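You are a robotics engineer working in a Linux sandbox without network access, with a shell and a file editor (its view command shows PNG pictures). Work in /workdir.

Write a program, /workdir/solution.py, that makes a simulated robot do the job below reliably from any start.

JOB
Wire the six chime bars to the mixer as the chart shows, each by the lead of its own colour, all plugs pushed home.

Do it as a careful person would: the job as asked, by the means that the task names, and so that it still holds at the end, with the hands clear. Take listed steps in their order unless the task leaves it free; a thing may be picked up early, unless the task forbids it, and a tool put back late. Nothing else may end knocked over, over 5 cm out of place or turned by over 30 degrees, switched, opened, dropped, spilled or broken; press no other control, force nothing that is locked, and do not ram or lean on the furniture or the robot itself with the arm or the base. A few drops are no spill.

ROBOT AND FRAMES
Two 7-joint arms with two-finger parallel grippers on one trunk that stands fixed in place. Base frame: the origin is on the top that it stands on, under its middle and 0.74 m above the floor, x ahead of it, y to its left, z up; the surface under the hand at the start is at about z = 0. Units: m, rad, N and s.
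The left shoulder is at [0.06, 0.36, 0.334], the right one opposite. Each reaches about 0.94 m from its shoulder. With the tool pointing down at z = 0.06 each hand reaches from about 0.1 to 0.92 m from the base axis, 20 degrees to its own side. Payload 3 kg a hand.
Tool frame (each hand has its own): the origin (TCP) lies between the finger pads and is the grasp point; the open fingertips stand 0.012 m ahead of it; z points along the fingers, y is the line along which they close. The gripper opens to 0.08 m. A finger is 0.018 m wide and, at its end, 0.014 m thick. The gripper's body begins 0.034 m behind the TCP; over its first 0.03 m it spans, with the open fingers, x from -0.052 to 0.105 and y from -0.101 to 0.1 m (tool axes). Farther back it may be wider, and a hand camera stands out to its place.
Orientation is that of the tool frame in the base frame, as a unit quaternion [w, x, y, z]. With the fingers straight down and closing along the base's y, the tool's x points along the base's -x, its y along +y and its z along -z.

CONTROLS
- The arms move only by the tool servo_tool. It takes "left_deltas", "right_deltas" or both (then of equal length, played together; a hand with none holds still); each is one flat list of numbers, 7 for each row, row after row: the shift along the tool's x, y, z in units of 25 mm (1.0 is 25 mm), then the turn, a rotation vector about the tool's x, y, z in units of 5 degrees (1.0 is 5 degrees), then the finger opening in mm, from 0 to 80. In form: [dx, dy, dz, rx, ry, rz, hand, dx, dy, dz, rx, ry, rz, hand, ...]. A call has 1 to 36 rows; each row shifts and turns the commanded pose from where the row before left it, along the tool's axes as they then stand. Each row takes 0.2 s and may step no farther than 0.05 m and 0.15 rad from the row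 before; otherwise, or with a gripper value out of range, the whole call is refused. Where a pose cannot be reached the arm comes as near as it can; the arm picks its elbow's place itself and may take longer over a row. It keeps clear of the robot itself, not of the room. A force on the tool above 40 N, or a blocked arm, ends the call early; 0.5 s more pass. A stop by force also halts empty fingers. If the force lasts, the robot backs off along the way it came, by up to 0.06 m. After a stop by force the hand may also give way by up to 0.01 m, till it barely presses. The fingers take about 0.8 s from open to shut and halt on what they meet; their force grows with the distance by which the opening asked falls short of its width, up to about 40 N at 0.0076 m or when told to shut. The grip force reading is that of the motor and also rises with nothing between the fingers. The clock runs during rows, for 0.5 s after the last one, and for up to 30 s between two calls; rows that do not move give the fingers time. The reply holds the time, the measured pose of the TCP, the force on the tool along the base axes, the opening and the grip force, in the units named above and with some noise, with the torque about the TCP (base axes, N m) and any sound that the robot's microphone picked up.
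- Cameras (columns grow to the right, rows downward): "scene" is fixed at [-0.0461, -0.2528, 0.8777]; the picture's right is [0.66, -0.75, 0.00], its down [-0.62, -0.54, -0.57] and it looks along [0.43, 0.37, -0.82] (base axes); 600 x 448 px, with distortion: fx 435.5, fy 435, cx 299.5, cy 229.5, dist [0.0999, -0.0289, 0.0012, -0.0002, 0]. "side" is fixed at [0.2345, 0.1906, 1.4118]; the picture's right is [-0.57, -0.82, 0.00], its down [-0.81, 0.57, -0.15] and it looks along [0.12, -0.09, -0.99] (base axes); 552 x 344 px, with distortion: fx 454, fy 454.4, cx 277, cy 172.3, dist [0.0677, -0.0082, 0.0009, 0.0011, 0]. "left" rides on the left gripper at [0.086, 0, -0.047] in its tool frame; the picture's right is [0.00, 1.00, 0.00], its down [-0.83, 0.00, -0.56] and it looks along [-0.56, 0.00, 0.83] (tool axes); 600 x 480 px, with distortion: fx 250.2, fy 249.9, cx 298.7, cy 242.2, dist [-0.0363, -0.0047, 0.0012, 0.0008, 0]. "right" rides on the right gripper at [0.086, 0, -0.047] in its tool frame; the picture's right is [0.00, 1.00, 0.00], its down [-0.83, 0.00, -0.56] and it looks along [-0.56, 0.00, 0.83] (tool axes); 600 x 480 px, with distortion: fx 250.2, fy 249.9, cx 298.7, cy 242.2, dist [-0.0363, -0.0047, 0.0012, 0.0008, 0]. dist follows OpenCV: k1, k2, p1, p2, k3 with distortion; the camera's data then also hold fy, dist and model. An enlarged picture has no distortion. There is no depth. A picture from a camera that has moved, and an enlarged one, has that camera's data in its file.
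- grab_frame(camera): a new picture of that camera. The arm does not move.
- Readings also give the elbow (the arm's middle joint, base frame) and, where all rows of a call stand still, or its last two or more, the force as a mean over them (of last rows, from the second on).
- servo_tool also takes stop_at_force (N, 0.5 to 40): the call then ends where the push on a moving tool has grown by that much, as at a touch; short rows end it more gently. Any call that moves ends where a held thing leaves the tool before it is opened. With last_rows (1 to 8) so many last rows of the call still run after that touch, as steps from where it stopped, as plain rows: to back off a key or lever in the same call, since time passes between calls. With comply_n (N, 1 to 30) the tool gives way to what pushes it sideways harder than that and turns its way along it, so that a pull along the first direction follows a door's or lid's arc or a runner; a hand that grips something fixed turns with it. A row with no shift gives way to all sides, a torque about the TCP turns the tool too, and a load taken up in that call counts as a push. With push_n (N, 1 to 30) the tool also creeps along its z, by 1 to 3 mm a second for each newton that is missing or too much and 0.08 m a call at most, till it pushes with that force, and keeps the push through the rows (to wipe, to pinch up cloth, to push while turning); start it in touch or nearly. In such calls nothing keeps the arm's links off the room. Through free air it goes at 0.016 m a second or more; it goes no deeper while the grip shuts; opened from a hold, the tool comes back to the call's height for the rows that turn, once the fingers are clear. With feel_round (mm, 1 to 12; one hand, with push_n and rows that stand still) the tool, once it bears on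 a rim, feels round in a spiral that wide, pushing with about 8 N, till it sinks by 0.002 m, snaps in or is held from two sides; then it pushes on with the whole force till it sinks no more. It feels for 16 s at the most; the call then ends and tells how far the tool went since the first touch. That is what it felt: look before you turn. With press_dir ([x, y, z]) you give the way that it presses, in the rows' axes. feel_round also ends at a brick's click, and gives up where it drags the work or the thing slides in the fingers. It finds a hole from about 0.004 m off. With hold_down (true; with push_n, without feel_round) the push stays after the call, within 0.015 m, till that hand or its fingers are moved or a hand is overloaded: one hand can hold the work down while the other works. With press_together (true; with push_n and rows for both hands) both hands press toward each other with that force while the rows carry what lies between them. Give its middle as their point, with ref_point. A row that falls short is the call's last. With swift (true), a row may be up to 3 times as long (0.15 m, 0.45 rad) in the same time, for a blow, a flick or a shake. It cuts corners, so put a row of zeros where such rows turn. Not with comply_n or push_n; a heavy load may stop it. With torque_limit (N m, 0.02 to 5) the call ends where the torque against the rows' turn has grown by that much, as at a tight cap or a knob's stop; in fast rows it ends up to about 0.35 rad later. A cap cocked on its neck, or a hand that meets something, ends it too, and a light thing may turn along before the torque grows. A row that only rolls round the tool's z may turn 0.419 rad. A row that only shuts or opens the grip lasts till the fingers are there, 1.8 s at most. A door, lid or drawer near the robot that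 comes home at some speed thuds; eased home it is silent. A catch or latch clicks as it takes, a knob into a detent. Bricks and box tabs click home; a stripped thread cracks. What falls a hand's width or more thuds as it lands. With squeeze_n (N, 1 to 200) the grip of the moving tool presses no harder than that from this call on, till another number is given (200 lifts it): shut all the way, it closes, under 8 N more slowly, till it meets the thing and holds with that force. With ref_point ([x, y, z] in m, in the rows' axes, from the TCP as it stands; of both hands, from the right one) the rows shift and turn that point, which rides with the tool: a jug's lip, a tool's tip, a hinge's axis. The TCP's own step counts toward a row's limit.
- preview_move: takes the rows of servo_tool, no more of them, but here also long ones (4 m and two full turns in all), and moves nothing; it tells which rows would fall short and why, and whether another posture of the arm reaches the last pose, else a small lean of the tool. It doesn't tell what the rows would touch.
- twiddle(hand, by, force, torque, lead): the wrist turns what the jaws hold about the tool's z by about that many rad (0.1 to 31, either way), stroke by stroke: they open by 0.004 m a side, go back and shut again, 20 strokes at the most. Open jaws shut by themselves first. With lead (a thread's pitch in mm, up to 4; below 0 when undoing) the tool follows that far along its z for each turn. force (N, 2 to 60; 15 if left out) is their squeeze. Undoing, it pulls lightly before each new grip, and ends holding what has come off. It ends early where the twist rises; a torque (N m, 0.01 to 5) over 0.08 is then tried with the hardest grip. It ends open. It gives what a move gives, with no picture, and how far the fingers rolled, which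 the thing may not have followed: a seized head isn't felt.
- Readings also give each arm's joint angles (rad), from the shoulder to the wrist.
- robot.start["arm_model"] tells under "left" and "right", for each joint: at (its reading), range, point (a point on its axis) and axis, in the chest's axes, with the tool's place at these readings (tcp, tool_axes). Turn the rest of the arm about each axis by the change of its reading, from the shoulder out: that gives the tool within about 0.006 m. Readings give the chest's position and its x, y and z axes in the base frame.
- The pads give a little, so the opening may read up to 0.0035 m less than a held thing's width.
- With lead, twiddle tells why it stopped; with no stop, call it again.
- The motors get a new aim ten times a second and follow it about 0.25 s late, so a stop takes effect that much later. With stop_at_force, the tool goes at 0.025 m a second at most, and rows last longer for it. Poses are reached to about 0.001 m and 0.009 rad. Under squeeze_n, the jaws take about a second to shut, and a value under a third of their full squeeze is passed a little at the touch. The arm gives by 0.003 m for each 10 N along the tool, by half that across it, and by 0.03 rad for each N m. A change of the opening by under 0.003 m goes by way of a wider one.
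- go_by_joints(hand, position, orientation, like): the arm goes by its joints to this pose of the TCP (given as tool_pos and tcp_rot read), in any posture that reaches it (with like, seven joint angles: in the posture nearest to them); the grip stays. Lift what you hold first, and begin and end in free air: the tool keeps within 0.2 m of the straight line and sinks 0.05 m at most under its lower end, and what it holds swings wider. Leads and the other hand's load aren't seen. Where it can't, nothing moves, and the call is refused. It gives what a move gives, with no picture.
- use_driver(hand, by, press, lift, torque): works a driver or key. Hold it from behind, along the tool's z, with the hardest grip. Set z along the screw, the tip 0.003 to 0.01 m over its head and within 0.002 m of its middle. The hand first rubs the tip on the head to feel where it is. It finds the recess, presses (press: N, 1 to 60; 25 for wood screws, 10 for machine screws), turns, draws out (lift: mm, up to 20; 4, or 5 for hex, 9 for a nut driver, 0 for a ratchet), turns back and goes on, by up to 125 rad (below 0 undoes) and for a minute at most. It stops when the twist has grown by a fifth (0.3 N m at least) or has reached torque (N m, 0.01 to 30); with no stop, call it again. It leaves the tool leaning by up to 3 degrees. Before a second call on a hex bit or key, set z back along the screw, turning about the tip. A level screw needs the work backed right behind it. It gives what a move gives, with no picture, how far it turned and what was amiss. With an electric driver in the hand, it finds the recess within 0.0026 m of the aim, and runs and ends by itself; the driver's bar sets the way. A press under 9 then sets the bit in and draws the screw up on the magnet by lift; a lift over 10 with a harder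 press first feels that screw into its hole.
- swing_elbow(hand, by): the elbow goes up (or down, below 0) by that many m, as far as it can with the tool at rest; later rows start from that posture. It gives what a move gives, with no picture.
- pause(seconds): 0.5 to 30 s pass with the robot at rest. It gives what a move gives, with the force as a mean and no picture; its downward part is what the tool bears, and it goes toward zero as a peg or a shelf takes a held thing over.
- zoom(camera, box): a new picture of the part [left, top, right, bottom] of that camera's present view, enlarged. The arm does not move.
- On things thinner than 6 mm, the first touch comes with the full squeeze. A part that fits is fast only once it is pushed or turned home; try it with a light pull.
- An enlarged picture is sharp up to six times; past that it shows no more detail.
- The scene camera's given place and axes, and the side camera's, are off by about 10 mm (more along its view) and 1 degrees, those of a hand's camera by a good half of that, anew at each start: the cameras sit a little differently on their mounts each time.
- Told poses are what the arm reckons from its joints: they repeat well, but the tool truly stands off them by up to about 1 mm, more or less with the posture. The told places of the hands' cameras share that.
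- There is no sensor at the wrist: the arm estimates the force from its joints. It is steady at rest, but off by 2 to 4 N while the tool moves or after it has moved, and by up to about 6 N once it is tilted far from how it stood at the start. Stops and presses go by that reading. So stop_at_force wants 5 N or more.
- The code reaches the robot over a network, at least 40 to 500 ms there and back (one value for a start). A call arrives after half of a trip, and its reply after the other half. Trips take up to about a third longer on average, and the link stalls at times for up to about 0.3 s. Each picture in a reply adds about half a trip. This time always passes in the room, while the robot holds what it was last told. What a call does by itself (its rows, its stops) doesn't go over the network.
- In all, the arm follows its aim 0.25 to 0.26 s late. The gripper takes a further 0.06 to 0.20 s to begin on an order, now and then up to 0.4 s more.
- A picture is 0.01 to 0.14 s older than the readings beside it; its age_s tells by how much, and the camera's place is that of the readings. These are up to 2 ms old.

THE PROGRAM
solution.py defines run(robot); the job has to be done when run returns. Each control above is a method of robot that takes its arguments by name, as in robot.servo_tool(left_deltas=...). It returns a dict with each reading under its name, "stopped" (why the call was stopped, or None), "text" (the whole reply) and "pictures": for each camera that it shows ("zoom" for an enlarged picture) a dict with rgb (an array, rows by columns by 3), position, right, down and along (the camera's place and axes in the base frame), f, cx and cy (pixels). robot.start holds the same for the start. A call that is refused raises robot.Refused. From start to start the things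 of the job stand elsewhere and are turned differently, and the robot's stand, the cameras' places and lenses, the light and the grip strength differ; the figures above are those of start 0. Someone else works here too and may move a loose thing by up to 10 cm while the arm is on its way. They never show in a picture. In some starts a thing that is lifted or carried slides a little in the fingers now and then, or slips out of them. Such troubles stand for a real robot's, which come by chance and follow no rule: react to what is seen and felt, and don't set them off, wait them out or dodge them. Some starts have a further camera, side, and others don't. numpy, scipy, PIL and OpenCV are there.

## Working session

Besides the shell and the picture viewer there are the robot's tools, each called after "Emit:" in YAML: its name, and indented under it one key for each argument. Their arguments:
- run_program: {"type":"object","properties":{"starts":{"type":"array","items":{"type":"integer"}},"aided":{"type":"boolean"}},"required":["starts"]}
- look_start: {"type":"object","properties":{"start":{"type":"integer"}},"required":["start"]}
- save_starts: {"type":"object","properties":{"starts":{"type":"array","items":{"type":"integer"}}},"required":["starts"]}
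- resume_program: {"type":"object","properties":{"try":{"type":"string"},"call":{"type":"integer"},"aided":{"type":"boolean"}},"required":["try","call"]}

Start 0 reads:
clock: 0.0
left_tool_pos: [0.5309, 0.3376, 0.3343]
left_tcp_rot: [0.0, 0.0, 1.0, 0.0]
left_wrist_force: [0.0, 0.0, 0.0]
left_torque: [0.0, 0.0, 0.0]
left_grip_width: 0.08
left_finger_force: 0.0
left_joint angles: [0.045, -0.227, 0.002, 2.318, 0.0, 1.051, 0.047]
left_elbow: [0.0689, 0.3588, 0.6599]
right_tool_pos: [0.6277, -0.1514, 0.2649]
right_tcp_rot: [0.001, 0.0, 1.0, 0.0]
right_wrist_force: [0.0, 0.0, 0.0]
right_torque: [0.0, 0.0, 0.0]
right_grip_width: 0.08
right_finger_force: 0.0
right_joint angles: [0.293, 0.236, 0.063, 1.941, -0.019, 0.965, 0.365]
right_elbow: [0.206, -0.3111, 0.6219]
chest position: [0.0001, -0.0001, 0.334]
chest axes: [[1.0, 0.0, 0.0], [0.0, 1.0, 0.0], [0.0, 0.0, 1.0]]
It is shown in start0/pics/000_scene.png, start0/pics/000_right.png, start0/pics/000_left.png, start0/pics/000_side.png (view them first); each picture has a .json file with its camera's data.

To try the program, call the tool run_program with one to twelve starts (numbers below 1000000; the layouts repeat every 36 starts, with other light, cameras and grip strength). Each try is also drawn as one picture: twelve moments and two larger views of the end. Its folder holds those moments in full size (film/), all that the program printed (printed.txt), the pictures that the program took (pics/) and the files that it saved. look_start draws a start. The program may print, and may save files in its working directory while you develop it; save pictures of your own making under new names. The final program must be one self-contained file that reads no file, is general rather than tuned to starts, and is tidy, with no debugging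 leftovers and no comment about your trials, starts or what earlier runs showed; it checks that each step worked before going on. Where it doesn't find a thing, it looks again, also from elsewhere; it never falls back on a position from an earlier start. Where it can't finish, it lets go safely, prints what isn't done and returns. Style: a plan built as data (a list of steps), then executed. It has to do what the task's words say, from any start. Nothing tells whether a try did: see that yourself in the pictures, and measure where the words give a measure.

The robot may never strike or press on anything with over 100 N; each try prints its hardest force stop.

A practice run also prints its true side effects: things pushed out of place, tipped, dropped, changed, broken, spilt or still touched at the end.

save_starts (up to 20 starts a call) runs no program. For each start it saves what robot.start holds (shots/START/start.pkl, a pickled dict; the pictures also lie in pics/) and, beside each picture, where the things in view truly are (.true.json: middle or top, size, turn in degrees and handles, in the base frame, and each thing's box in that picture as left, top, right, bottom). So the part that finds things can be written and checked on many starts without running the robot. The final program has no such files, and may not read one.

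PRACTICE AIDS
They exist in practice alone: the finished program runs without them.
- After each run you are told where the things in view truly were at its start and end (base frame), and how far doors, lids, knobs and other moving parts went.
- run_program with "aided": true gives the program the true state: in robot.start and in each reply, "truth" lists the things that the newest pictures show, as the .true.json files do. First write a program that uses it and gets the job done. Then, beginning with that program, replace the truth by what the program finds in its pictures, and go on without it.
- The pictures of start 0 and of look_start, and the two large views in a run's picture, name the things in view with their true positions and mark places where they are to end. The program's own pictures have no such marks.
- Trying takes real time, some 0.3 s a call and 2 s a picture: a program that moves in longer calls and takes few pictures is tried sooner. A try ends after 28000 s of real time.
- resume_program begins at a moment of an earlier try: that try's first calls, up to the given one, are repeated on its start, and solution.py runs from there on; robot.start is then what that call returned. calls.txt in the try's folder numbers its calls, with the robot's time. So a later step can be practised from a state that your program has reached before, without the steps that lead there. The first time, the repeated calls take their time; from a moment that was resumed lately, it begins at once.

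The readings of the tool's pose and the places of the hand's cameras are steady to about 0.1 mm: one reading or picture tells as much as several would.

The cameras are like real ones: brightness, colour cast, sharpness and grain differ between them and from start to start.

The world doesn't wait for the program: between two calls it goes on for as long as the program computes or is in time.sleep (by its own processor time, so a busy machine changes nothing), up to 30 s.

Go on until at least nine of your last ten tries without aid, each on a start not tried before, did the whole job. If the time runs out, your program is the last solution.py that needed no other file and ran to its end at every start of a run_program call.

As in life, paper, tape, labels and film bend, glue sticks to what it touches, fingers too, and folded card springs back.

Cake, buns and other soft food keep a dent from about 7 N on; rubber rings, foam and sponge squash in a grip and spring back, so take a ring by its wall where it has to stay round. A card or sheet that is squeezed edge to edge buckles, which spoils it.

```bash
cd /workdir; ls -laR . | head -50; nproc; free -g; python3 -c "import numpy, scipy, cv2, PIL, sys; print(sys.version, numpy.__version__, scipy.__version__, cv2.__version__)"; for f in start0/pics/*.json; do echo $f; cat $f; echo; done
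```

```text
.:
total 16
drwxr-xr-x  4 agent agent 4096 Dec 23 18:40 .
drwxr-xr-x 22 root  root  4096 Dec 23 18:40 ..
drwxr-xr-x  2 agent agent 4096 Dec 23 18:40 pics
drwxr-xr-x  3 agent agent 4096 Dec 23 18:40 start0

./pics:
total 8
drwxr-xr-x 2 agent agent 4096 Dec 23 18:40 .
drwxr-xr-x 4 agent agent 4096 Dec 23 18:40 ..

./start0:
total 12
drwxr-xr-x 3 agent agent 4096 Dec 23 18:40 .
drwxr-xr-x 4 agent agent 4096 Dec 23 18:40 ..
drwxr-xr-x 2 agent agent 4096 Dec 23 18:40 pics

./start0/pics:
total 1368
drwxr-xr-x 2 agent agent   4096 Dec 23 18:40 .
drwxr-xr-x 3 agent agent   4096 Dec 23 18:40 ..
-rw-r--r-- 1 agent agent    275 Jan  1  1970 000_left.json
-rw-r--r-- 1 agent agent 364387 Jan  1  1970 000_left.png
-rw-r--r-- 1 agent agent    276 Jan  1  1970 000_right.json
-rw-r--r-- 1 agent agent 312354 Jan  1  1970 000_right.png
-rw-r--r-- 1 agent agent    278 Jan  1  1970 000_scene.json
-rw-r--r-- 1 agent agent 389963 Jan  1  1970 000_scene.png
-rw-r--r-- 1 agent agent    276 Jan  1  1970 000_side.json
-rw-r--r-- 1 agent agent 302267 Jan  1  1970 000_side.png
2
               total        used        free      shared  buff/cache   available
Mem:               3           0           3           0           0           3
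Swap:              0           0           0
3.13.15 (main, Aug  5 2026, 12:25:43) [GCC 15.3.0] 2.3.5 1.16.1 4.12.0
start0/pics/000_left.json
{"position": [0.4454, 0.3378, 0.3801], "right": [0.0009, 1.0, -0.0006], "down": [0.8275, -0.0005, 0.5615], "along": [0.5615, -0.001, -0.8275], "f": 250.2, "cx": 298.7, "cy": 242.2, "fy": 249.9, "dist": [-0.0363, -0.0047, 0.0012, 0.0008, 0], "model": "radial", "age_s": 0.103}
start0/pics/000_right.json
{"position": [0.5416, -0.151, 0.3114], "right": [0.0004, 1.0, -0.0003], "down": [0.8266, -0.0002, 0.5627], "along": [0.5627, -0.0004, -0.8266], "f": 250.2, "cx": 298.7, "cy": 242.2, "fy": 249.9, "dist": [-0.0363, -0.0047, 0.0012, 0.0008, 0], "model": "radial", "age_s": 0.107}
start0/pics/000_scene.json
{"position": [-0.0461, -0.2528, 0.8777], "right": [0.6605, -0.7508, 0.0], "down": [-0.6188, -0.5444, -0.5663], "along": [0.4251, 0.374, -0.8242], "f": 435.5, "cx": 299.5, "cy": 229.5, "fy": 435.0, "dist": [0.0999, -0.0289, 0.0012, -0.0002, 0], "model": "radial", "age_s": 0.087}
start0/pics/000_side.json
{"position": [0.2345, 0.1906, 1.4118], "right": [-0.5736, -0.8192, 0.0], "down": [-0.8099, 0.5671, -0.1501], "along": [0.123, -0.0861, -0.9887], "f": 454.0, "cx": 277.0, "cy": 172.3, "fy": 454.4, "dist": [0.0677, -0.0082, 0.0009, 0.0011, 0], "model": "radial", "age_s": 0.103}
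```

View /workdir/start0/pics/000_scene.png

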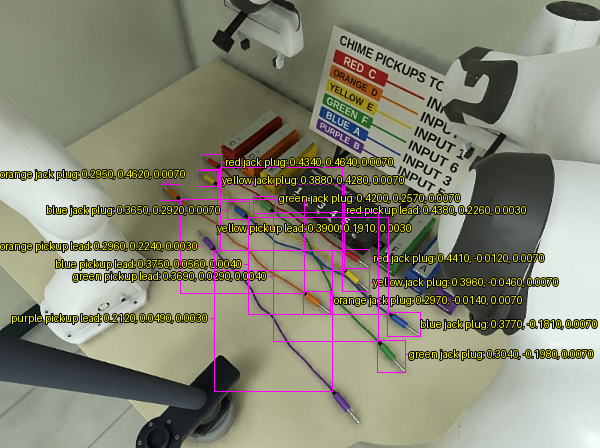

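View /workdir/start0/pics/000_right.png

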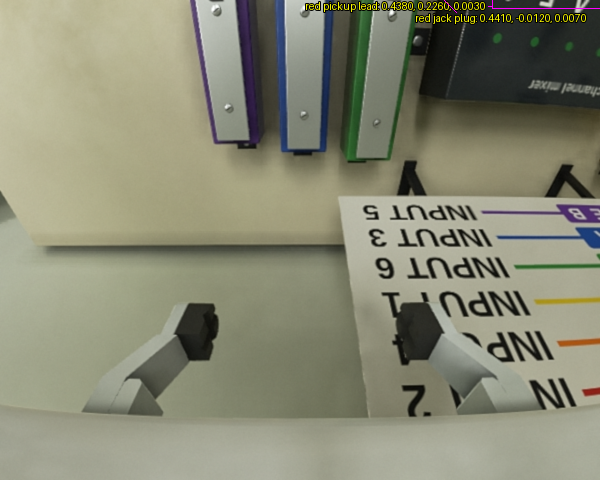

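View /workdir/start0/pics/000_left.png

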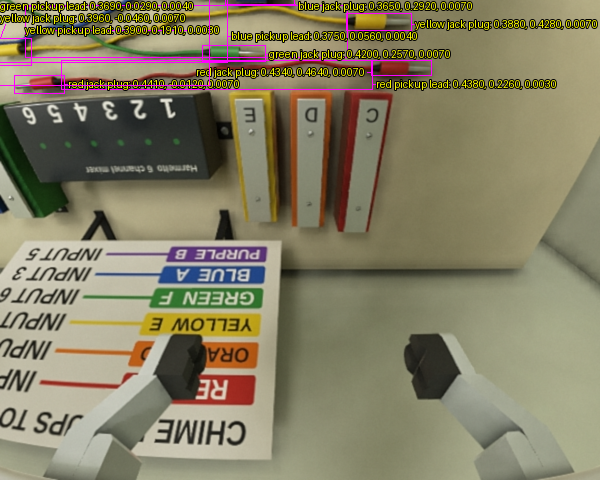

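View /workdir/start0/pics/000_side.png

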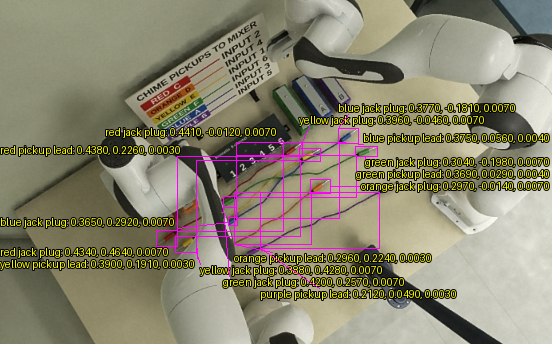

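Emit:
save_starts:
  starts: [0,1,2,3,4,5,6,7,8,9,10,11,12,13,14,15,16,17,18,19]

```text
shots/0: start.pkl, pics/000_scene.true.json, pics/000_right.true.json, pics/000_left.true.json, pics/000_side.true.json
shots/1: start.pkl, pics/000_scene.true.json, pics/000_right.true.json, pics/000_left.true.json, pics/000_side.true.json
shots/2: start.pkl, pics/000_scene.true.json, pics/000_right.true.json, pics/000_left.true.json, pics/000_side.true.json
shots/3: start.pkl, pics/000_scene.true.json, pics/000_right.true.json, pics/000_left.true.json, pics/000_side.true.json
shots/4: start.pkl, pics/000_scene.true.json, pics/000_right.true.json, pics/000_left.true.json, pics/000_side.true.json
shots/5: start.pkl, pics/000_scene.true.json, pics/000_right.true.json, pics/000_left.true.json, pics/000_side.true.json
shots/6: start.pkl, pics/000_scene.true.json, pics/000_right.true.json, pics/000_left.true.json, pics/000_side.true.json
shots/7: start.pkl, pics/000_scene.true.json, pics/000_right.true.json, pics/000_left.true.json, pics/000_side.true.json
shots/8: start.pkl, pics/000_scene.true.json, pics/000_right.true.json, pics/000_left.true.json, pics/000_side.true.json
shots/9: start.pkl, pics/000_scene.true.json, pics/000_right.true.json, pics/000_left.true.json, pics/000_side.true.json
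shots/10: start.pkl, pics/000_scene.true.json, pics/000_right.true.json, pics/000_left.true.json, pics/000_side.true.json
shots/11: start.pkl, pics/000_scene.true.json, pics/000_right.true.json, pics/000_left.true.json, pics/000_side.true.json
shots/12: start.pkl, pics/000_scene.true.json, pics/000_right.true.json, pics/000_left.true.json, pics/000_side.true.json
shots/13: start.pkl, pics/000_scene.true.json, pics/000_right.true.json, pics/000_left.true.json, pics/000_side.true.json
shots/14: start.pkl, pics/000_scene.true.json, pics/000_right.true.json, pics/000_left.true.json, pics/000_side.true.json
shots/15: start.pkl, pics/000_scene.true.json, pics/000_right.true.json, pics/000_left.true.json, pics/000_side.true.json
shots/16: start.pkl, pics/000_scene.true.json, pics/000_right.true.json, pics/000_left.true.json, pics/000_side.true.json
shots/17: start.pkl, pics/000_scene.true.json, pics/000_right.true.json, pics/000_left.true.json, pics/000_side.true.json
shots/18: start.pkl, pics/000_scene.true.json, pics/000_right.true.json, pics/000_left.true.json, pics/000_side.true.json
shots/19: start.pkl, pics/000_scene.true.json, pics/000_right.true.json, pics/000_left.true.json, pics/000_side.true.json
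```

Emit:
save_starts:
  starts: [20,21,22,23,24,25,26,27,28,29,30,31,32,33,34,35]

```text
shots/20: start.pkl, pics/000_scene.true.json, pics/000_right.true.json, pics/000_left.true.json, pics/000_side.true.json
shots/21: start.pkl, pics/000_scene.true.json, pics/000_right.true.json, pics/000_left.true.json, pics/000_side.true.json
shots/22: start.pkl, pics/000_scene.true.json, pics/000_right.true.json, pics/000_left.true.json, pics/000_side.true.json
shots/23: start.pkl, pics/000_scene.true.json, pics/000_right.true.json, pics/000_left.true.json, pics/000_side.true.json
shots/24: start.pkl, pics/000_scene.true.json, pics/000_right.true.json, pics/000_left.true.json, pics/000_side.true.json
shots/25: start.pkl, pics/000_scene.true.json, pics/000_right.true.json, pics/000_left.true.json, pics/000_side.true.json
shots/26: start.pkl, pics/000_scene.true.json, pics/000_right.true.json, pics/000_left.true.json, pics/000_side.true.json
shots/27: start.pkl, pics/000_scene.true.json, pics/000_right.true.json, pics/000_left.true.json, pics/000_side.true.json
shots/28: start.pkl, pics/000_scene.true.json, pics/000_right.true.json, pics/000_left.true.json, pics/000_side.true.json
shots/29: start.pkl, pics/000_scene.true.json, pics/000_right.true.json, pics/000_left.true.json, pics/000_side.true.json
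shots/30: start.pkl, pics/000_scene.true.json, pics/000_right.true.json, pics/000_left.true.json, pics/000_side.true.json
shots/31: start.pkl, pics/000_scene.true.json, pics/000_right.true.json, pics/000_left.true.json, pics/000_side.true.json
shots/32: start.pkl, pics/000_scene.true.json, pics/000_right.true.json, pics/000_left.true.json, pics/000_side.true.json
shots/33: start.pkl, pics/000_scene.true.json, pics/000_right.true.json, pics/000_left.true.json, pics/000_side.true.json
shots/34: start.pkl, pics/000_scene.true.json, pics/000_right.true.json, pics/000_left.true.json, pics/000_side.true.json
shots/35: start.pkl, pics/000_scene.true.json, pics/000_right.true.json, pics/000_left.true.json, pics/000_side.true.json
```

```bash
cd /workdir; ls -la shots/0 shots/0/pics; cat shots/0/pics/000_scene.true.json; echo; python3 -c "
import pickle
s=pickle.load(open('shots/0/start.pkl','rb'))
for k,v in s.items():
    if k=='pictures':
        for c,p in v.items(): print(c,{kk:(vv if kk!='rgb' else vv.shape) for kk,vv in p.items()})
    else: print(k,':',v)
"
```

```text
shots/0:
total 3052
drwxr-xr-x  3 agent agent    4096 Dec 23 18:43 .
drwxr-xr-x 38 agent agent    4096 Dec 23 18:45 ..
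drwxr-xr-x  2 agent agent    4096 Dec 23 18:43 pics
-rw-r--r--  1 agent agent 3109554 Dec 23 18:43 start.pkl

shots/0/pics:
total 1368
drwxr-xr-x 2 agent agent   4096 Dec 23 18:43 .
drwxr-xr-x 3 agent agent   4096 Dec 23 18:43 ..
-rw-r--r-- 1 agent agent    275 Jan  1  1970 000_left.json
-rw-r--r-- 1 agent agent 361713 Jan  1  1970 000_left.png
-rw-r--r-- 1 agent agent   2893 Jan  1  1970 000_left.true.json
-rw-r--r-- 1 agent agent    276 Jan  1  1970 000_right.json
-rw-r--r-- 1 agent agent 326000 Jan  1  1970 000_right.png
-rw-r--r-- 1 agent agent   2683 Jan  1  1970 000_right.true.json
-rw-r--r-- 1 agent agent    278 Jan  1  1970 000_scene.json
-rw-r--r-- 1 agent agent 378481 Jan  1  1970 000_scene.png
-rw-r--r-- 1 agent agent   3091 Jan  1  1970 000_scene.true.json
-rw-r--r-- 1 agent agent    276 Jan  1  1970 000_side.json
-rw-r--r-- 1 agent agent 284265 Jan  1  1970 000_side.png
-rw-r--r-- 1 agent agent   3062 Jan  1  1970 000_side.true.json
{"time_s": 0.0, "things": [{"name": "red pickup lead", "centre": [0.438, 0.226, 0.003], "corners": [[0.441, 0.023, 0.007], [0.441, 0.023, 0.007], [0.435, 0.429, 0.007], [0.435, 0.429, 0.007]], "top_z": 0.007, "box": [220, 167, 342, 250]}, {"name": "red jack plug", "centre": [0.434, 0.464, 0.007], "size": [0.014, 0.014, 0.074], "yaw": 178.0, "tilt": 90, "foot_top_z": [0.0, 0.014], "box": [201, 154, 221, 169]}, {"name": "red jack plug", "centre": [0.441, -0.012, 0.007], "size": [0.014, 0.014, 0.074], "yaw": 176.0, "tilt": 90, "foot_top_z": [0.0, 0.014], "box": [342, 249, 369, 268]}, {"name": "orange pickup lead", "centre": [0.296, 0.224, 0.003], "corners": [[0.297, 0.021, 0.007], [0.297, 0.021, 0.007], [0.295, 0.427, 0.007], [0.295, 0.427, 0.007]], "top_z": 0.007, "box": [180, 199, 304, 293]}, {"name": "orange jack plug", "centre":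 [0.295, 0.462, 0.007], "size": [0.014, 0.014, 0.074], "yaw": 166.0, "tilt": 90, "foot_top_z": [0.0, 0.014], "box": [161, 184, 181, 200]}, {"name": "orange jack plug", "centre": [0.297, -0.014, 0.007], "size": [0.014, 0.014, 0.074], "yaw": 5.0, "tilt": 90, "foot_top_z": [0.0, 0.014], "box": [303, 291, 330, 314]}, {"name": "yellow pickup lead", "centre": [0.39, 0.191, 0.003], "corners": [[0.4, -0.011, 0.007], [0.4, -0.011, 0.007], [0.388, 0.393, 0.007], [0.388, 0.393, 0.007]], "top_z": 0.007, "box": [217, 184, 344, 270]}, {"name": "yellow jack plug", "centre": [0.388, 0.428, 0.007], "size": [0.014, 0.014, 0.074], "yaw": -179.0, "tilt": 90, "foot_top_z": [-0.002, 0.016], "box": [197, 170, 218, 186]}, {"name": "yellow jack plug", "centre": [0.396, -0.046, 0.007], "size": [0.014, 0.014, 0.074], "yaw": -6.0, "tilt": 90, "foot_top_z": [-0.003, 0.016], "box": [342, 268, 369, 291]}, {"name": "green pickup lead", "centre": [0.369, 0.029, 0.004], "corners": [[0.312, -0.164, 0.007], [0.418, 0.222, 0.007], [0.418, 0.222, 0.007], [0.312, -0.164, 0.007]], "top_z": 0.007, "box": [273, 212, 378, 341]}, {"name": "green jack plug", "centre": [0.304, -0.198, 0.007], "size": [0.014, 0.014, 0.074], "yaw": 167.0, "tilt": 90, "foot_top_z": [-0.001, 0.015], "box": [377, 340, 405, 372]}, {"name": "green jack plug", "centre": [0.42, 0.257, 0.007], "size": [0.014, 0.014, 0.074], "yaw": -2.0, "tilt": 90, "foot_top_z": [-0.001, 0.015], "box": [253, 196, 275, 213]}, {"name": "blue pickup lead", "centre": [0.375, 0.056, 0.004], "corners": [[0.377, -0.146, 0.007], [0.377, -0.146, 0.007], [0.363, 0.257, 0.007], [0.363, 0.257, 0.007]], "top_z": 0.008, "box": [248, 217, 388, 314]}, {"name": "blue jack plug", "centre": [0.377, -0.181, 0.007], "size": [0.014, 0.014, 0.074], "yaw": -180.0, "tilt": 90, "foot_top_z":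 [-0.001, 0.015], "box": [387, 312, 420, 336]}, {"name": "blue jack plug", "centre": [0.365, 0.292, 0.007], "size": [0.014, 0.014, 0.074], "yaw": -2.0, "tilt": 90, "foot_top_z": [-0.001, 0.015], "box": [227, 201, 249, 219]}, {"name": "purple pickup lead", "centre": [0.212, 0.049, 0.003], "corners": [[0.177, -0.151, 0.007], [0.247, 0.249, 0.007], [0.247, 0.249, 0.007], [0.177, -0.151, 0.007]], "top_z": 0.007, "box": [214, 250, 332, 391]}]}
stopped : None
text : clock: 0.0
left_tool_pos: [0.5309, 0.3376, 0.3343]
left_tcp_rot: [0.0, 0.0, 1.0, 0.0]
left_wrist_force: [0.0, 0.0, 0.0]
left_torque: [0.0, 0.0, 0.0]
left_grip_width: 0.08
left_finger_force: 0.0
left_joint angles: [0.045, -0.227, 0.002, 2.318, 0.0, 1.051, 0.047]
left_elbow: [0.0689, 0.3588, 0.6599]
right_tool_pos: [0.6277, -0.1514, 0.2649]
right_tcp_rot: [0.001, 0.0, 1.0, 0.0]
right_wrist_force: [0.0, 0.0, 0.0]
right_torque: [0.0, 0.0, 0.0]
right_grip_width: 0.08
right_finger_force: 0.0
right_joint angles: [0.293, 0.236, 0.063, 1.941, -0.019, 0.965, 0.365]
right_elbow: [0.206, -0.3111, 0.6219]
chest position: [0.0001, -0.0001, 0.334]
chest axes: [[1.0, 0.0, 0.0], [0.0, 1.0, 0.0], [0.0, 0.0, 1.0]]
clock : 0.0
left_tool_pos : [0.5309, 0.3376, 0.3343]
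left_tcp_rot : [0.0, 0.0, 1.0, 0.0]
left_wrist_force : [0.0, 0.0, 0.0]
left_torque : [0.0, 0.0, 0.0]
left_grip_width : 0.08
left_finger_force : 0.0
left_joint angles : [0.045, -0.227, 0.002, 2.318, 0.0, 1.051, 0.047]
left_elbow : [0.0689, 0.3588, 0.6599]
right_tool_pos : [0.6277, -0.1514, 0.2649]
right_tcp_rot : [0.001, 0.0, 1.0, 0.0]
right_wrist_force : [0.0, 0.0, 0.0]
right_torque : [0.0, 0.0, 0.0]
right_grip_width : 0.08
right_finger_force : 0.0
right_joint angles : [0.293, 0.236, 0.063, 1.941, -0.019, 0.965, 0.365]
right_elbow : [0.206, -0.3111, 0.6219]
chest position : [0.0001, -0.0001, 0.334]
chest axes : [[1.0, 0.0, 0.0], [0.0, 1.0, 0.0], [0.0, 0.0, 1.0]]
scene {'position': array([-0.0461, -0.2528,  0.8777]), 'right': array([ 0.6605, -0.7508,  0.    ]), 'down': array([-0.6188, -0.5444, -0.5663]), 'along': array([ 0.4251,  0.374 , -0.8242]), 'f': 435.5, 'cx': 299.5, 'cy': 229.5, 'fy': 435.0, 'dist': array([ 0.0999, -0.0289,  0.0012, -0.0002,  0.    ]), 'model': 'radial', 'age_s': 0.087, 'rgb': (448, 600, 3)}
right {'position': array([ 0.5416, -0.151 ,  0.3114]), 'right': array([ 4.e-04,  1.e+00, -3.e-04]), 'down': array([ 8.266e-01, -2.000e-04,  5.627e-01]), 'along': array([ 5.627e-01, -4.000e-04, -8.266e-01]), 'f': 250.2, 'cx': 298.7, 'cy': 242.2, 'fy': 249.9, 'dist': array([-0.0363, -0.0047,  0.0012,  0.0008,  0.    ]), 'model': 'radial', 'age_s': 0.107, 'rgb': (480, 600, 3)}
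left {'position': array([0.4454, 0.3378, 0.3801]), 'right': array([ 9.e-04,  1.e+00, -6.e-04]), 'down': array([ 8.275e-01, -5.000e-04,  5.615e-01]), 'along': array([ 0.5615, -0.001 , -0.8275]), 'f': 250.2, 'cx': 298.7, 'cy': 242.2, 'fy': 249.9, 'dist': array([-0.0363, -0.0047,  0.0012,  0.0008,  0.    ]), 'model': 'radial', 'age_s': 0.103, 'rgb': (480, 600, 3)}
side {'position': array([0.2345, 0.1906, 1.4118]), 'right': array([-0.5736, -0.8192,  0.    ]), 'down': array([-0.8099,  0.5671, -0.1501]), 'along': array([ 0.123 , -0.0861, -0.9887]), 'f': 454.0, 'cx': 277.0, 'cy': 172.3, 'fy': 454.4, 'dist': array([ 0.0677, -0.0082,  0.0009,  0.0011,  0.    ]), 'model': 'radial', 'age_s': 0.103, 'rgb': (344, 552, 3)}
arm_model : {'left': {'at': [0.0459, -0.22724, 0.00157, 2.31797, 0.0007, 1.05121, 0.04695], 'range': [[-2.86234, 2.86234], [-1.72788, 1.72788], [-2.86234, 2.86234], [0.10472, 3.03687], [-2.86234, 2.86234], [-0.57596, 3.12414], [-3.64774, 2.07694]], 'point': [[0.06, 0.36, 0.0], [0.06, 0.36, 0.0], [-0.0111, 0.3633, 0.3079], [0.0692, 0.3594, 0.3265], [0.443, 0.3418, 0.2073], [0.443, 0.3418, 0.2073], [0.5308, 0.3376, 0.1003]], 'axis': [[0.0, 0.0, -1.0], [0.0458, 0.999, 0.0], [0.2251, -0.0103, -0.9743], [0.0473, 0.9989, 0.0004], [-0.8669, 0.0409, 0.4969], [0.047, 0.9989, -0.0002], [0.0004, 0.0002, 1.0]], 'slides': [False, False, False, False, False, False, False], 'tcp': [0.5308, 0.3376, 0.0003], 'tool_axes': [[-1.0, 0.0001, 0.0004], [0.0001, 1.0, -0.0002], [-0.0004, -0.0002, -1.0]]}, 'right': {'at': [0.29234, 0.23527, 0.0637, 1.94028, -0.0185, 0.96569, 0.3646], 'range': [[-2.86234, 2.86234], [-1.72788, 1.72788], [-2.86234, 2.86234], [0.10472, 3.03687], [-2.86234, 2.86234], [-0.57596, 3.12414], [-3.64774, 2.07694]], 'point': [[0.06, -0.36, 0.0], [0.06, -0.36, 0.0], [0.1305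, -0.3388, 0.3073], [0.2057, -0.3107, 0.2881], [0.5452, -0.1827, 0.1379], [0.5452, -0.1827, 0.1379], [0.6275, -0.1513, 0.031]], 'axis': [[0.0, 0.0, 1.0], [-0.2883, 0.9576, 0.0], [0.2231, 0.0672, 0.9725], [-0.3469, 0.9378, 0.0148], [0.7689, 0.2935, -0.5681], [-0.3568, 0.9342, -0.0003], [0.001, 0.0, -1.0]], 'slides': [False, False, False, False, False, False, False], 'tcp': [0.6276, -0.1513, -0.069], 'tool_axes': [[-1.0, -0.0002, -0.001], [-0.0002, 1.0, 0.0], [0.001, 0.0, -1.0]]}}
```

```bash
cd /workdir; mkdir -p view; cat > mont.py <<'E'
import pickle,cv2,numpy as np,sys
def mont(ims,cols,w=None):
    h=max(i.shape[0] for i in ims); W=max(i.shape[1] for i in ims)
    rows=(len(ims)+cols-1)//cols
    out=np.zeros((rows*h,cols*W,3),np.uint8)
    for k,i in enumerate(ims):
        r,c=divmod(k,cols); out[r*h:r*h+i.shape[0],c*W:c*W+i.shape[1]]=i
    return out
if __name__=='__main__':
    for g in range(6):
        ims=[]
        for s in range(g*6,g*6+6):
            st=pickle.load(open(f'shots/{s}/start.pkl','rb'))
            im=st['pictures']['scene']['rgb'][...,::-1].copy()
            cv2.putText(im,str(s),(5,25),0,0.9,(0,0,255),2)
            ims.append(im)
            print(s,list(st['pictures']),st['left_tool_pos'],st['right_tool_pos'],st['left_tcp_rot'],st['right_tcp_rot'],st['chest position'],st['pictures']['scene']['position'],st['pictures']['left']['f'],st['pictures']['left']['rgb'].shape)
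        cv2.imwrite(f'view/scene{g}.png',mont(ims,3))
E
python3 mont.py
```

```text
0 ['scene', 'right', 'left', 'side'] [0.5309, 0.3376, 0.3343] [0.6277, -0.1514, 0.2649] [0.0, 0.0, 1.0, 0.0] [0.001, 0.0, 1.0, 0.0] [0.0001, -0.0001, 0.334] [-0.0461 -0.2528  0.8777] 250.2 (480, 600, 3)
1 ['scene', 'right', 'left', 'side'] [0.6096, 0.2692, 0.3255] [0.5272, -0.1878, 0.2773] [0.0, 0.0, 1.0, 0.0] [0.0, 0.0, 1.0, 0.0] [-0.0, 0.0, 0.3341] [0.313  0.6342 0.8373] 250.2 (480, 600, 3)
2 ['scene', 'right', 'left', 'side'] [0.5962, 0.097, 0.3099] [0.497, -0.2763, 0.308] [0.0, 0.0, 1.0, 0.0] [0.002, 0.0, 1.0, -0.001] [0.0, -0.0001, 0.3339] [ 0.2967 -0.7279  0.6762] 250.2 (480, 600, 3)
3 ['scene', 'right', 'left', 'side'] [0.5256, -0.0746, 0.3134] [0.4583, -0.488, 0.3349] [0.001, 0.0, 1.0, 0.0] [-0.001, 0.0, 1.0, 0.0] [0.0002, 0.0001, 0.3339] [-0.1438  0.2494  0.8439] 250.2 (480, 600, 3)
4 ['scene', 'right', 'left', 'side'] [0.4985, 0.3357, 0.3039] [0.672, -0.1225, 0.3571] [0.0, 0.0, 1.0, 0.0] [0.0, 0.0, 1.0, 0.0] [-0.0001, 0.0002, 0.334] [0.1545 0.6789 0.8865] 250.2 (480, 600, 3)
5 ['scene', 'right', 'left', 'side'] [0.6523, 0.1744, 0.3282] [0.4962, -0.3673, 0.3525] [0.0, 0.0, 1.0, 0.0] [0.0, -0.001, 1.0, -0.002] [0.0001, 0.0001, 0.3341] [0.5174 0.5736 0.8309] 250.2 (480, 600, 3)
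6 ['scene', 'right', 'left', 'side'] [0.6515, 0.1795, 0.351] [0.4968, -0.2515, 0.3582] [0.001, 0.0, 1.0, 0.0] [-0.001, -0.001, 1.0, 0.0] [0.0001, -0.0001, 0.3339] [ 0.0504 -1.0238  0.802 ] 250.2 (480, 600, 3)
7 ['scene', 'right', 'left', 'side'] [0.4431, 0.4804, 0.3727] [0.5929, 0.0724, 0.2865] [0.0, 0.0, 1.0, 0.0] [0.0, 0.0, 1.0, 0.0] [-0.0001, 0.0001, 0.3342] [-0.7952 -0.1162  0.6524] 250.2 (480, 600, 3)
8 ['scene', 'right', 'left', 'side'] [0.4114, 0.5146, 0.3725] [0.5585, 0.0447, 0.3569] [-0.001, 0.001, 1.0, 0.0] [0.0, 0.0, 1.0, 0.0] [-0.0, -0.0001, 0.3339] [0.3058 1.0811 0.5103] 250.2 (480, 600, 3)
9 ['scene', 'right', 'left', 'side'] [0.6431, 0.118, 0.3134] [0.4488, -0.3337, 0.3407] [0.0, 0.0, 1.0, 0.0] [-0.001, 0.0, 1.0, 0.0] [-0.0001, 0.0002, 0.3339] [0.5404 0.5311 0.8146] 250.2 (480, 600, 3)
10 ['scene', 'right', 'left', 'side'] [0.6548, 0.2328, 0.3333] [0.5073, -0.2574, 0.3041] [0.0, 0.0, 1.0, 0.0] [0.0, 0.001, 1.0, 0.0] [-0.0001, -0.0, 0.334] [0.3585 0.642  0.7776] 250.2 (480, 600, 3)
11 ['scene', 'right', 'left', 'side'] [0.6734, 0.166, 0.2651] [0.4737, -0.2619, 0.2952] [0.0, 0.0, 1.0, 0.0] [0.0, 0.0, 1.0, 0.0] [0.0, 0.0001, 0.334] [0.5129 0.6136 0.7943] 250.2 (480, 600, 3)
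12 ['scene', 'right', 'left', 'side'] [0.5415, 0.3204, 0.3605] [0.6231, -0.2582, 0.2764] [0.001, 0.0, 1.0, 0.0] [0.0, 0.0, 1.0, 0.0] [-0.0, -0.0002, 0.3339] [0.0613 0.727  0.8037] 250.2 (480, 600, 3)
13 ['scene', 'right', 'left', 'side'] [0.6431, 0.1863, 0.3646] [0.5073, -0.2804, 0.2736] [0.0, -0.002, 1.0, -0.001] [0.0, 0.0, 1.0, 0.0] [0.0, 0.0002, 0.3341] [0.5161 0.4748 0.8979] 250.2 (480, 600, 3)
14 ['scene', 'right', 'left', 'side'] [0.5687, 0.2323, 0.2778] [0.4834, -0.2743, 0.2998] [0.0, 0.001, 1.0, 0.0] [0.0, 0.0, 1.0, 0.0] [0.0001, 0.0, 0.3339] [ 0.1349 -0.7134  0.6318] 250.2 (480, 600, 3)
15 ['scene', 'right', 'left', 'side'] [0.6155, 0.1903, 0.3543] [0.5117, -0.3515, 0.3303] [0.0, 0.001, 1.0, 0.0] [-0.001, 0.001, 1.0, 0.0] [-0.0, -0.0001, 0.334] [0.2311 0.6625 0.6846] 250.2 (480, 600, 3)
16 ['scene', 'right', 'left', 'side'] [0.5875, 0.0079, 0.3605] [0.4655, -0.4071, 0.3048] [0.001, 0.005, 1.0, -0.001] [0.0, 0.0, 1.0, 0.0] [-0.0001, -0.0001, 0.334] [0.4278 0.5774 0.7917] 250.2 (480, 600, 3)
17 ['scene', 'right', 'left', 'side'] [0.6336, 0.1415, 0.2883] [0.5311, -0.3336, 0.2861] [0.0, 0.0, 1.0, 0.0] [0.0, -0.001, 1.0, 0.0] [0.0, -0.0, 0.3339] [ 0.1055 -0.7062  0.6523] 250.2 (480, 600, 3)
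18 ['scene', 'right', 'left', 'side'] [0.6102, 0.3299, 0.2976] [0.5587, -0.1501, 0.3234] [0.0, 0.0, 1.0, 0.0] [0.0, 0.0, 1.0, 0.0] [0.0, -0.0002, 0.334] [0.387  0.6016 0.8726] 250.2 (480, 600, 3)
19 ['scene', 'right', 'left', 'side'] [0.5331, 0.0086, 0.2721] [0.4786, -0.3714, 0.3106] [0.0, 0.0, 1.0, 0.0] [-0.001, 0.0, 1.0, -0.002] [-0.0001, 0.0, 0.334] [ 0.392  -0.8566  0.6294] 250.2 (480, 600, 3)
20 ['scene', 'right', 'left', 'side'] [0.5529, 0.0888, 0.3316] [0.5383, -0.3619, 0.3382] [0.0, 0.001, 1.0, 0.0] [0.0, 0.001, 1.0, 0.0] [-0.0, 0.0001, 0.3339] [0.5563 0.6621 0.6369] 250.2 (480, 600, 3)
21 ['scene', 'right', 'left', 'side'] [0.534, 0.169, 0.3019] [0.58, -0.3889, 0.317] [0.0, 0.0, 1.0, 0.0] [-0.001, 0.001, 1.0, 0.001] [-0.0001, -0.0, 0.334] [0.2727 0.6421 0.8773] 250.2 (480, 600, 3)
22 ['scene', 'right', 'left', 'side'] [0.5634, 0.1498, 0.2977] [0.4935, -0.2558, 0.3161] [0.0, 0.0, 1.0, 0.0] [0.0, 0.0, 1.0, 0.001] [0.0002, 0.0001, 0.3339] [0.3899 0.5902 0.8293] 250.2 (480, 600, 3)
23 ['scene', 'right', 'left', 'side'] [0.4987, 0.2065, 0.3457] [0.5124, -0.2087, 0.2656] [0.0, 0.0, 1.0, 0.0] [0.0, -0.001, 1.0, 0.0] [0.0001, -0.0001, 0.3342] [0.0309 0.7161 0.7266] 250.2 (480, 600, 3)
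24 ['scene', 'right', 'left', 'side'] [0.5776, -0.0848, 0.3018] [0.3264, -0.4512, 0.2982] [0.0, -0.001, 1.0, 0.0] [-0.001, 0.0, 1.0, -0.001] [0.0, 0.0001, 0.3341] [-0.3     0.3241  0.6762] 250.2 (480, 600, 3)
25 ['scene', 'right', 'left', 'side'] [0.5306, 0.3647, 0.3179] [0.5608, -0.1452, 0.3182] [0.0, 0.001, 1.0, 0.0] [0.0, 0.0, 1.0, 0.0] [-0.0002, 0.0001, 0.3341] [0.2305 0.8136 0.6499] 250.2 (480, 600, 3)
26 ['scene', 'right', 'left', 'side'] [0.5948, 0.038, 0.3571] [0.5094, -0.4382, 0.2687] [0.0, -0.001, 1.0, 0.0] [0.0, -0.001, 1.0, 0.0] [-0.0, 0.0001, 0.3339] [ 0.0904 -0.8301  0.6622] 250.2 (480, 600, 3)
27 ['scene', 'right', 'left', 'side'] [0.5364, 0.0558, 0.3259] [0.4945, -0.4639, 0.3332] [0.0, 0.0, 1.0, 0.0] [0.0, 0.0, 1.0, 0.0] [0.0, -0.0002, 0.334] [-0.0745 -0.743   0.6611] 250.2 (480, 600, 3)
28 ['scene', 'right', 'left', 'side'] [0.6153, 0.0797, 0.264] [0.4456, -0.3637, 0.324] [0.0, -0.001, 1.0, 0.0] [0.0, 0.001, 1.0, -0.001] [-0.0001, 0.0, 0.334] [ 0.0959 -1.0436  0.8388] 250.2 (480, 600, 3)
29 ['scene', 'right', 'left', 'side'] [0.6299, 0.1677, 0.2691] [0.4816, -0.2016, 0.2788] [0.0, 0.001, 1.0, 0.0] [0.001, 0.0, 1.0, 0.0] [0.0, -0.0001, 0.3338] [ 0.2491 -0.6862  0.799 ] 250.2 (480, 600, 3)
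30 ['scene', 'right', 'left', 'side'] [0.555, 0.0737, 0.3489] [0.4697, -0.4137, 0.3321] [0.0, 0.0, 1.0, 0.0] [0.0, 0.0, 1.0, 0.0] [-0.0001, -0.0001, 0.334] [0.3997 0.5576 0.8454] 250.2 (480, 600, 3)
31 ['scene', 'right', 'left', 'side'] [0.6274, 0.0107, 0.3375] [0.4814, -0.386, 0.3692] [0.0, 0.0, 1.0, 0.0] [0.0, 0.0, 1.0, 0.0] [0.0001, 0.0, 0.3341] [ 0.0577 -0.7773  0.7044] 250.2 (480, 600, 3)
32 ['scene', 'right', 'left', 'side'] [0.536, 0.2742, 0.3178] [0.5067, -0.2067, 0.2718] [0.0, 0.0, 1.0, 0.0] [0.0, 0.0, 1.0, 0.0] [-0.0002, -0.0001, 0.3339] [0.1871 0.8092 0.6565] 250.2 (480, 600, 3)
33 ['scene', 'right', 'left', 'side'] [0.5852, -0.0305, 0.3546] [0.4592, -0.4013, 0.3591] [0.0, 0.0, 1.0, 0.0] [0.001, -0.001, 1.0, -0.001] [0.0, 0.0002, 0.3339] [ 0.2274 -0.8074  0.676 ] 250.2 (480, 600, 3)
34 ['scene', 'right', 'left', 'side'] [0.6381, 0.1572, 0.3149] [0.4921, -0.3733, 0.2828] [0.0, 0.0, 1.0, 0.0] [0.0, 0.0, 1.0, 0.0] [0.0001, 0.0001, 0.3339] [0.3416 0.6266 0.7919] 250.2 (480, 600, 3)
35 ['scene', 'right', 'left', 'side'] [0.5568, 0.1997, 0.269] [0.5822, -0.3865, 0.278] [0.0, 0.001, 1.0, 0.0] [0.0, 0.0, 1.0, 0.0] [-0.0, 0.0, 0.334] [0.2418 0.63   0.8991] 250.2 (480, 600, 3)
```

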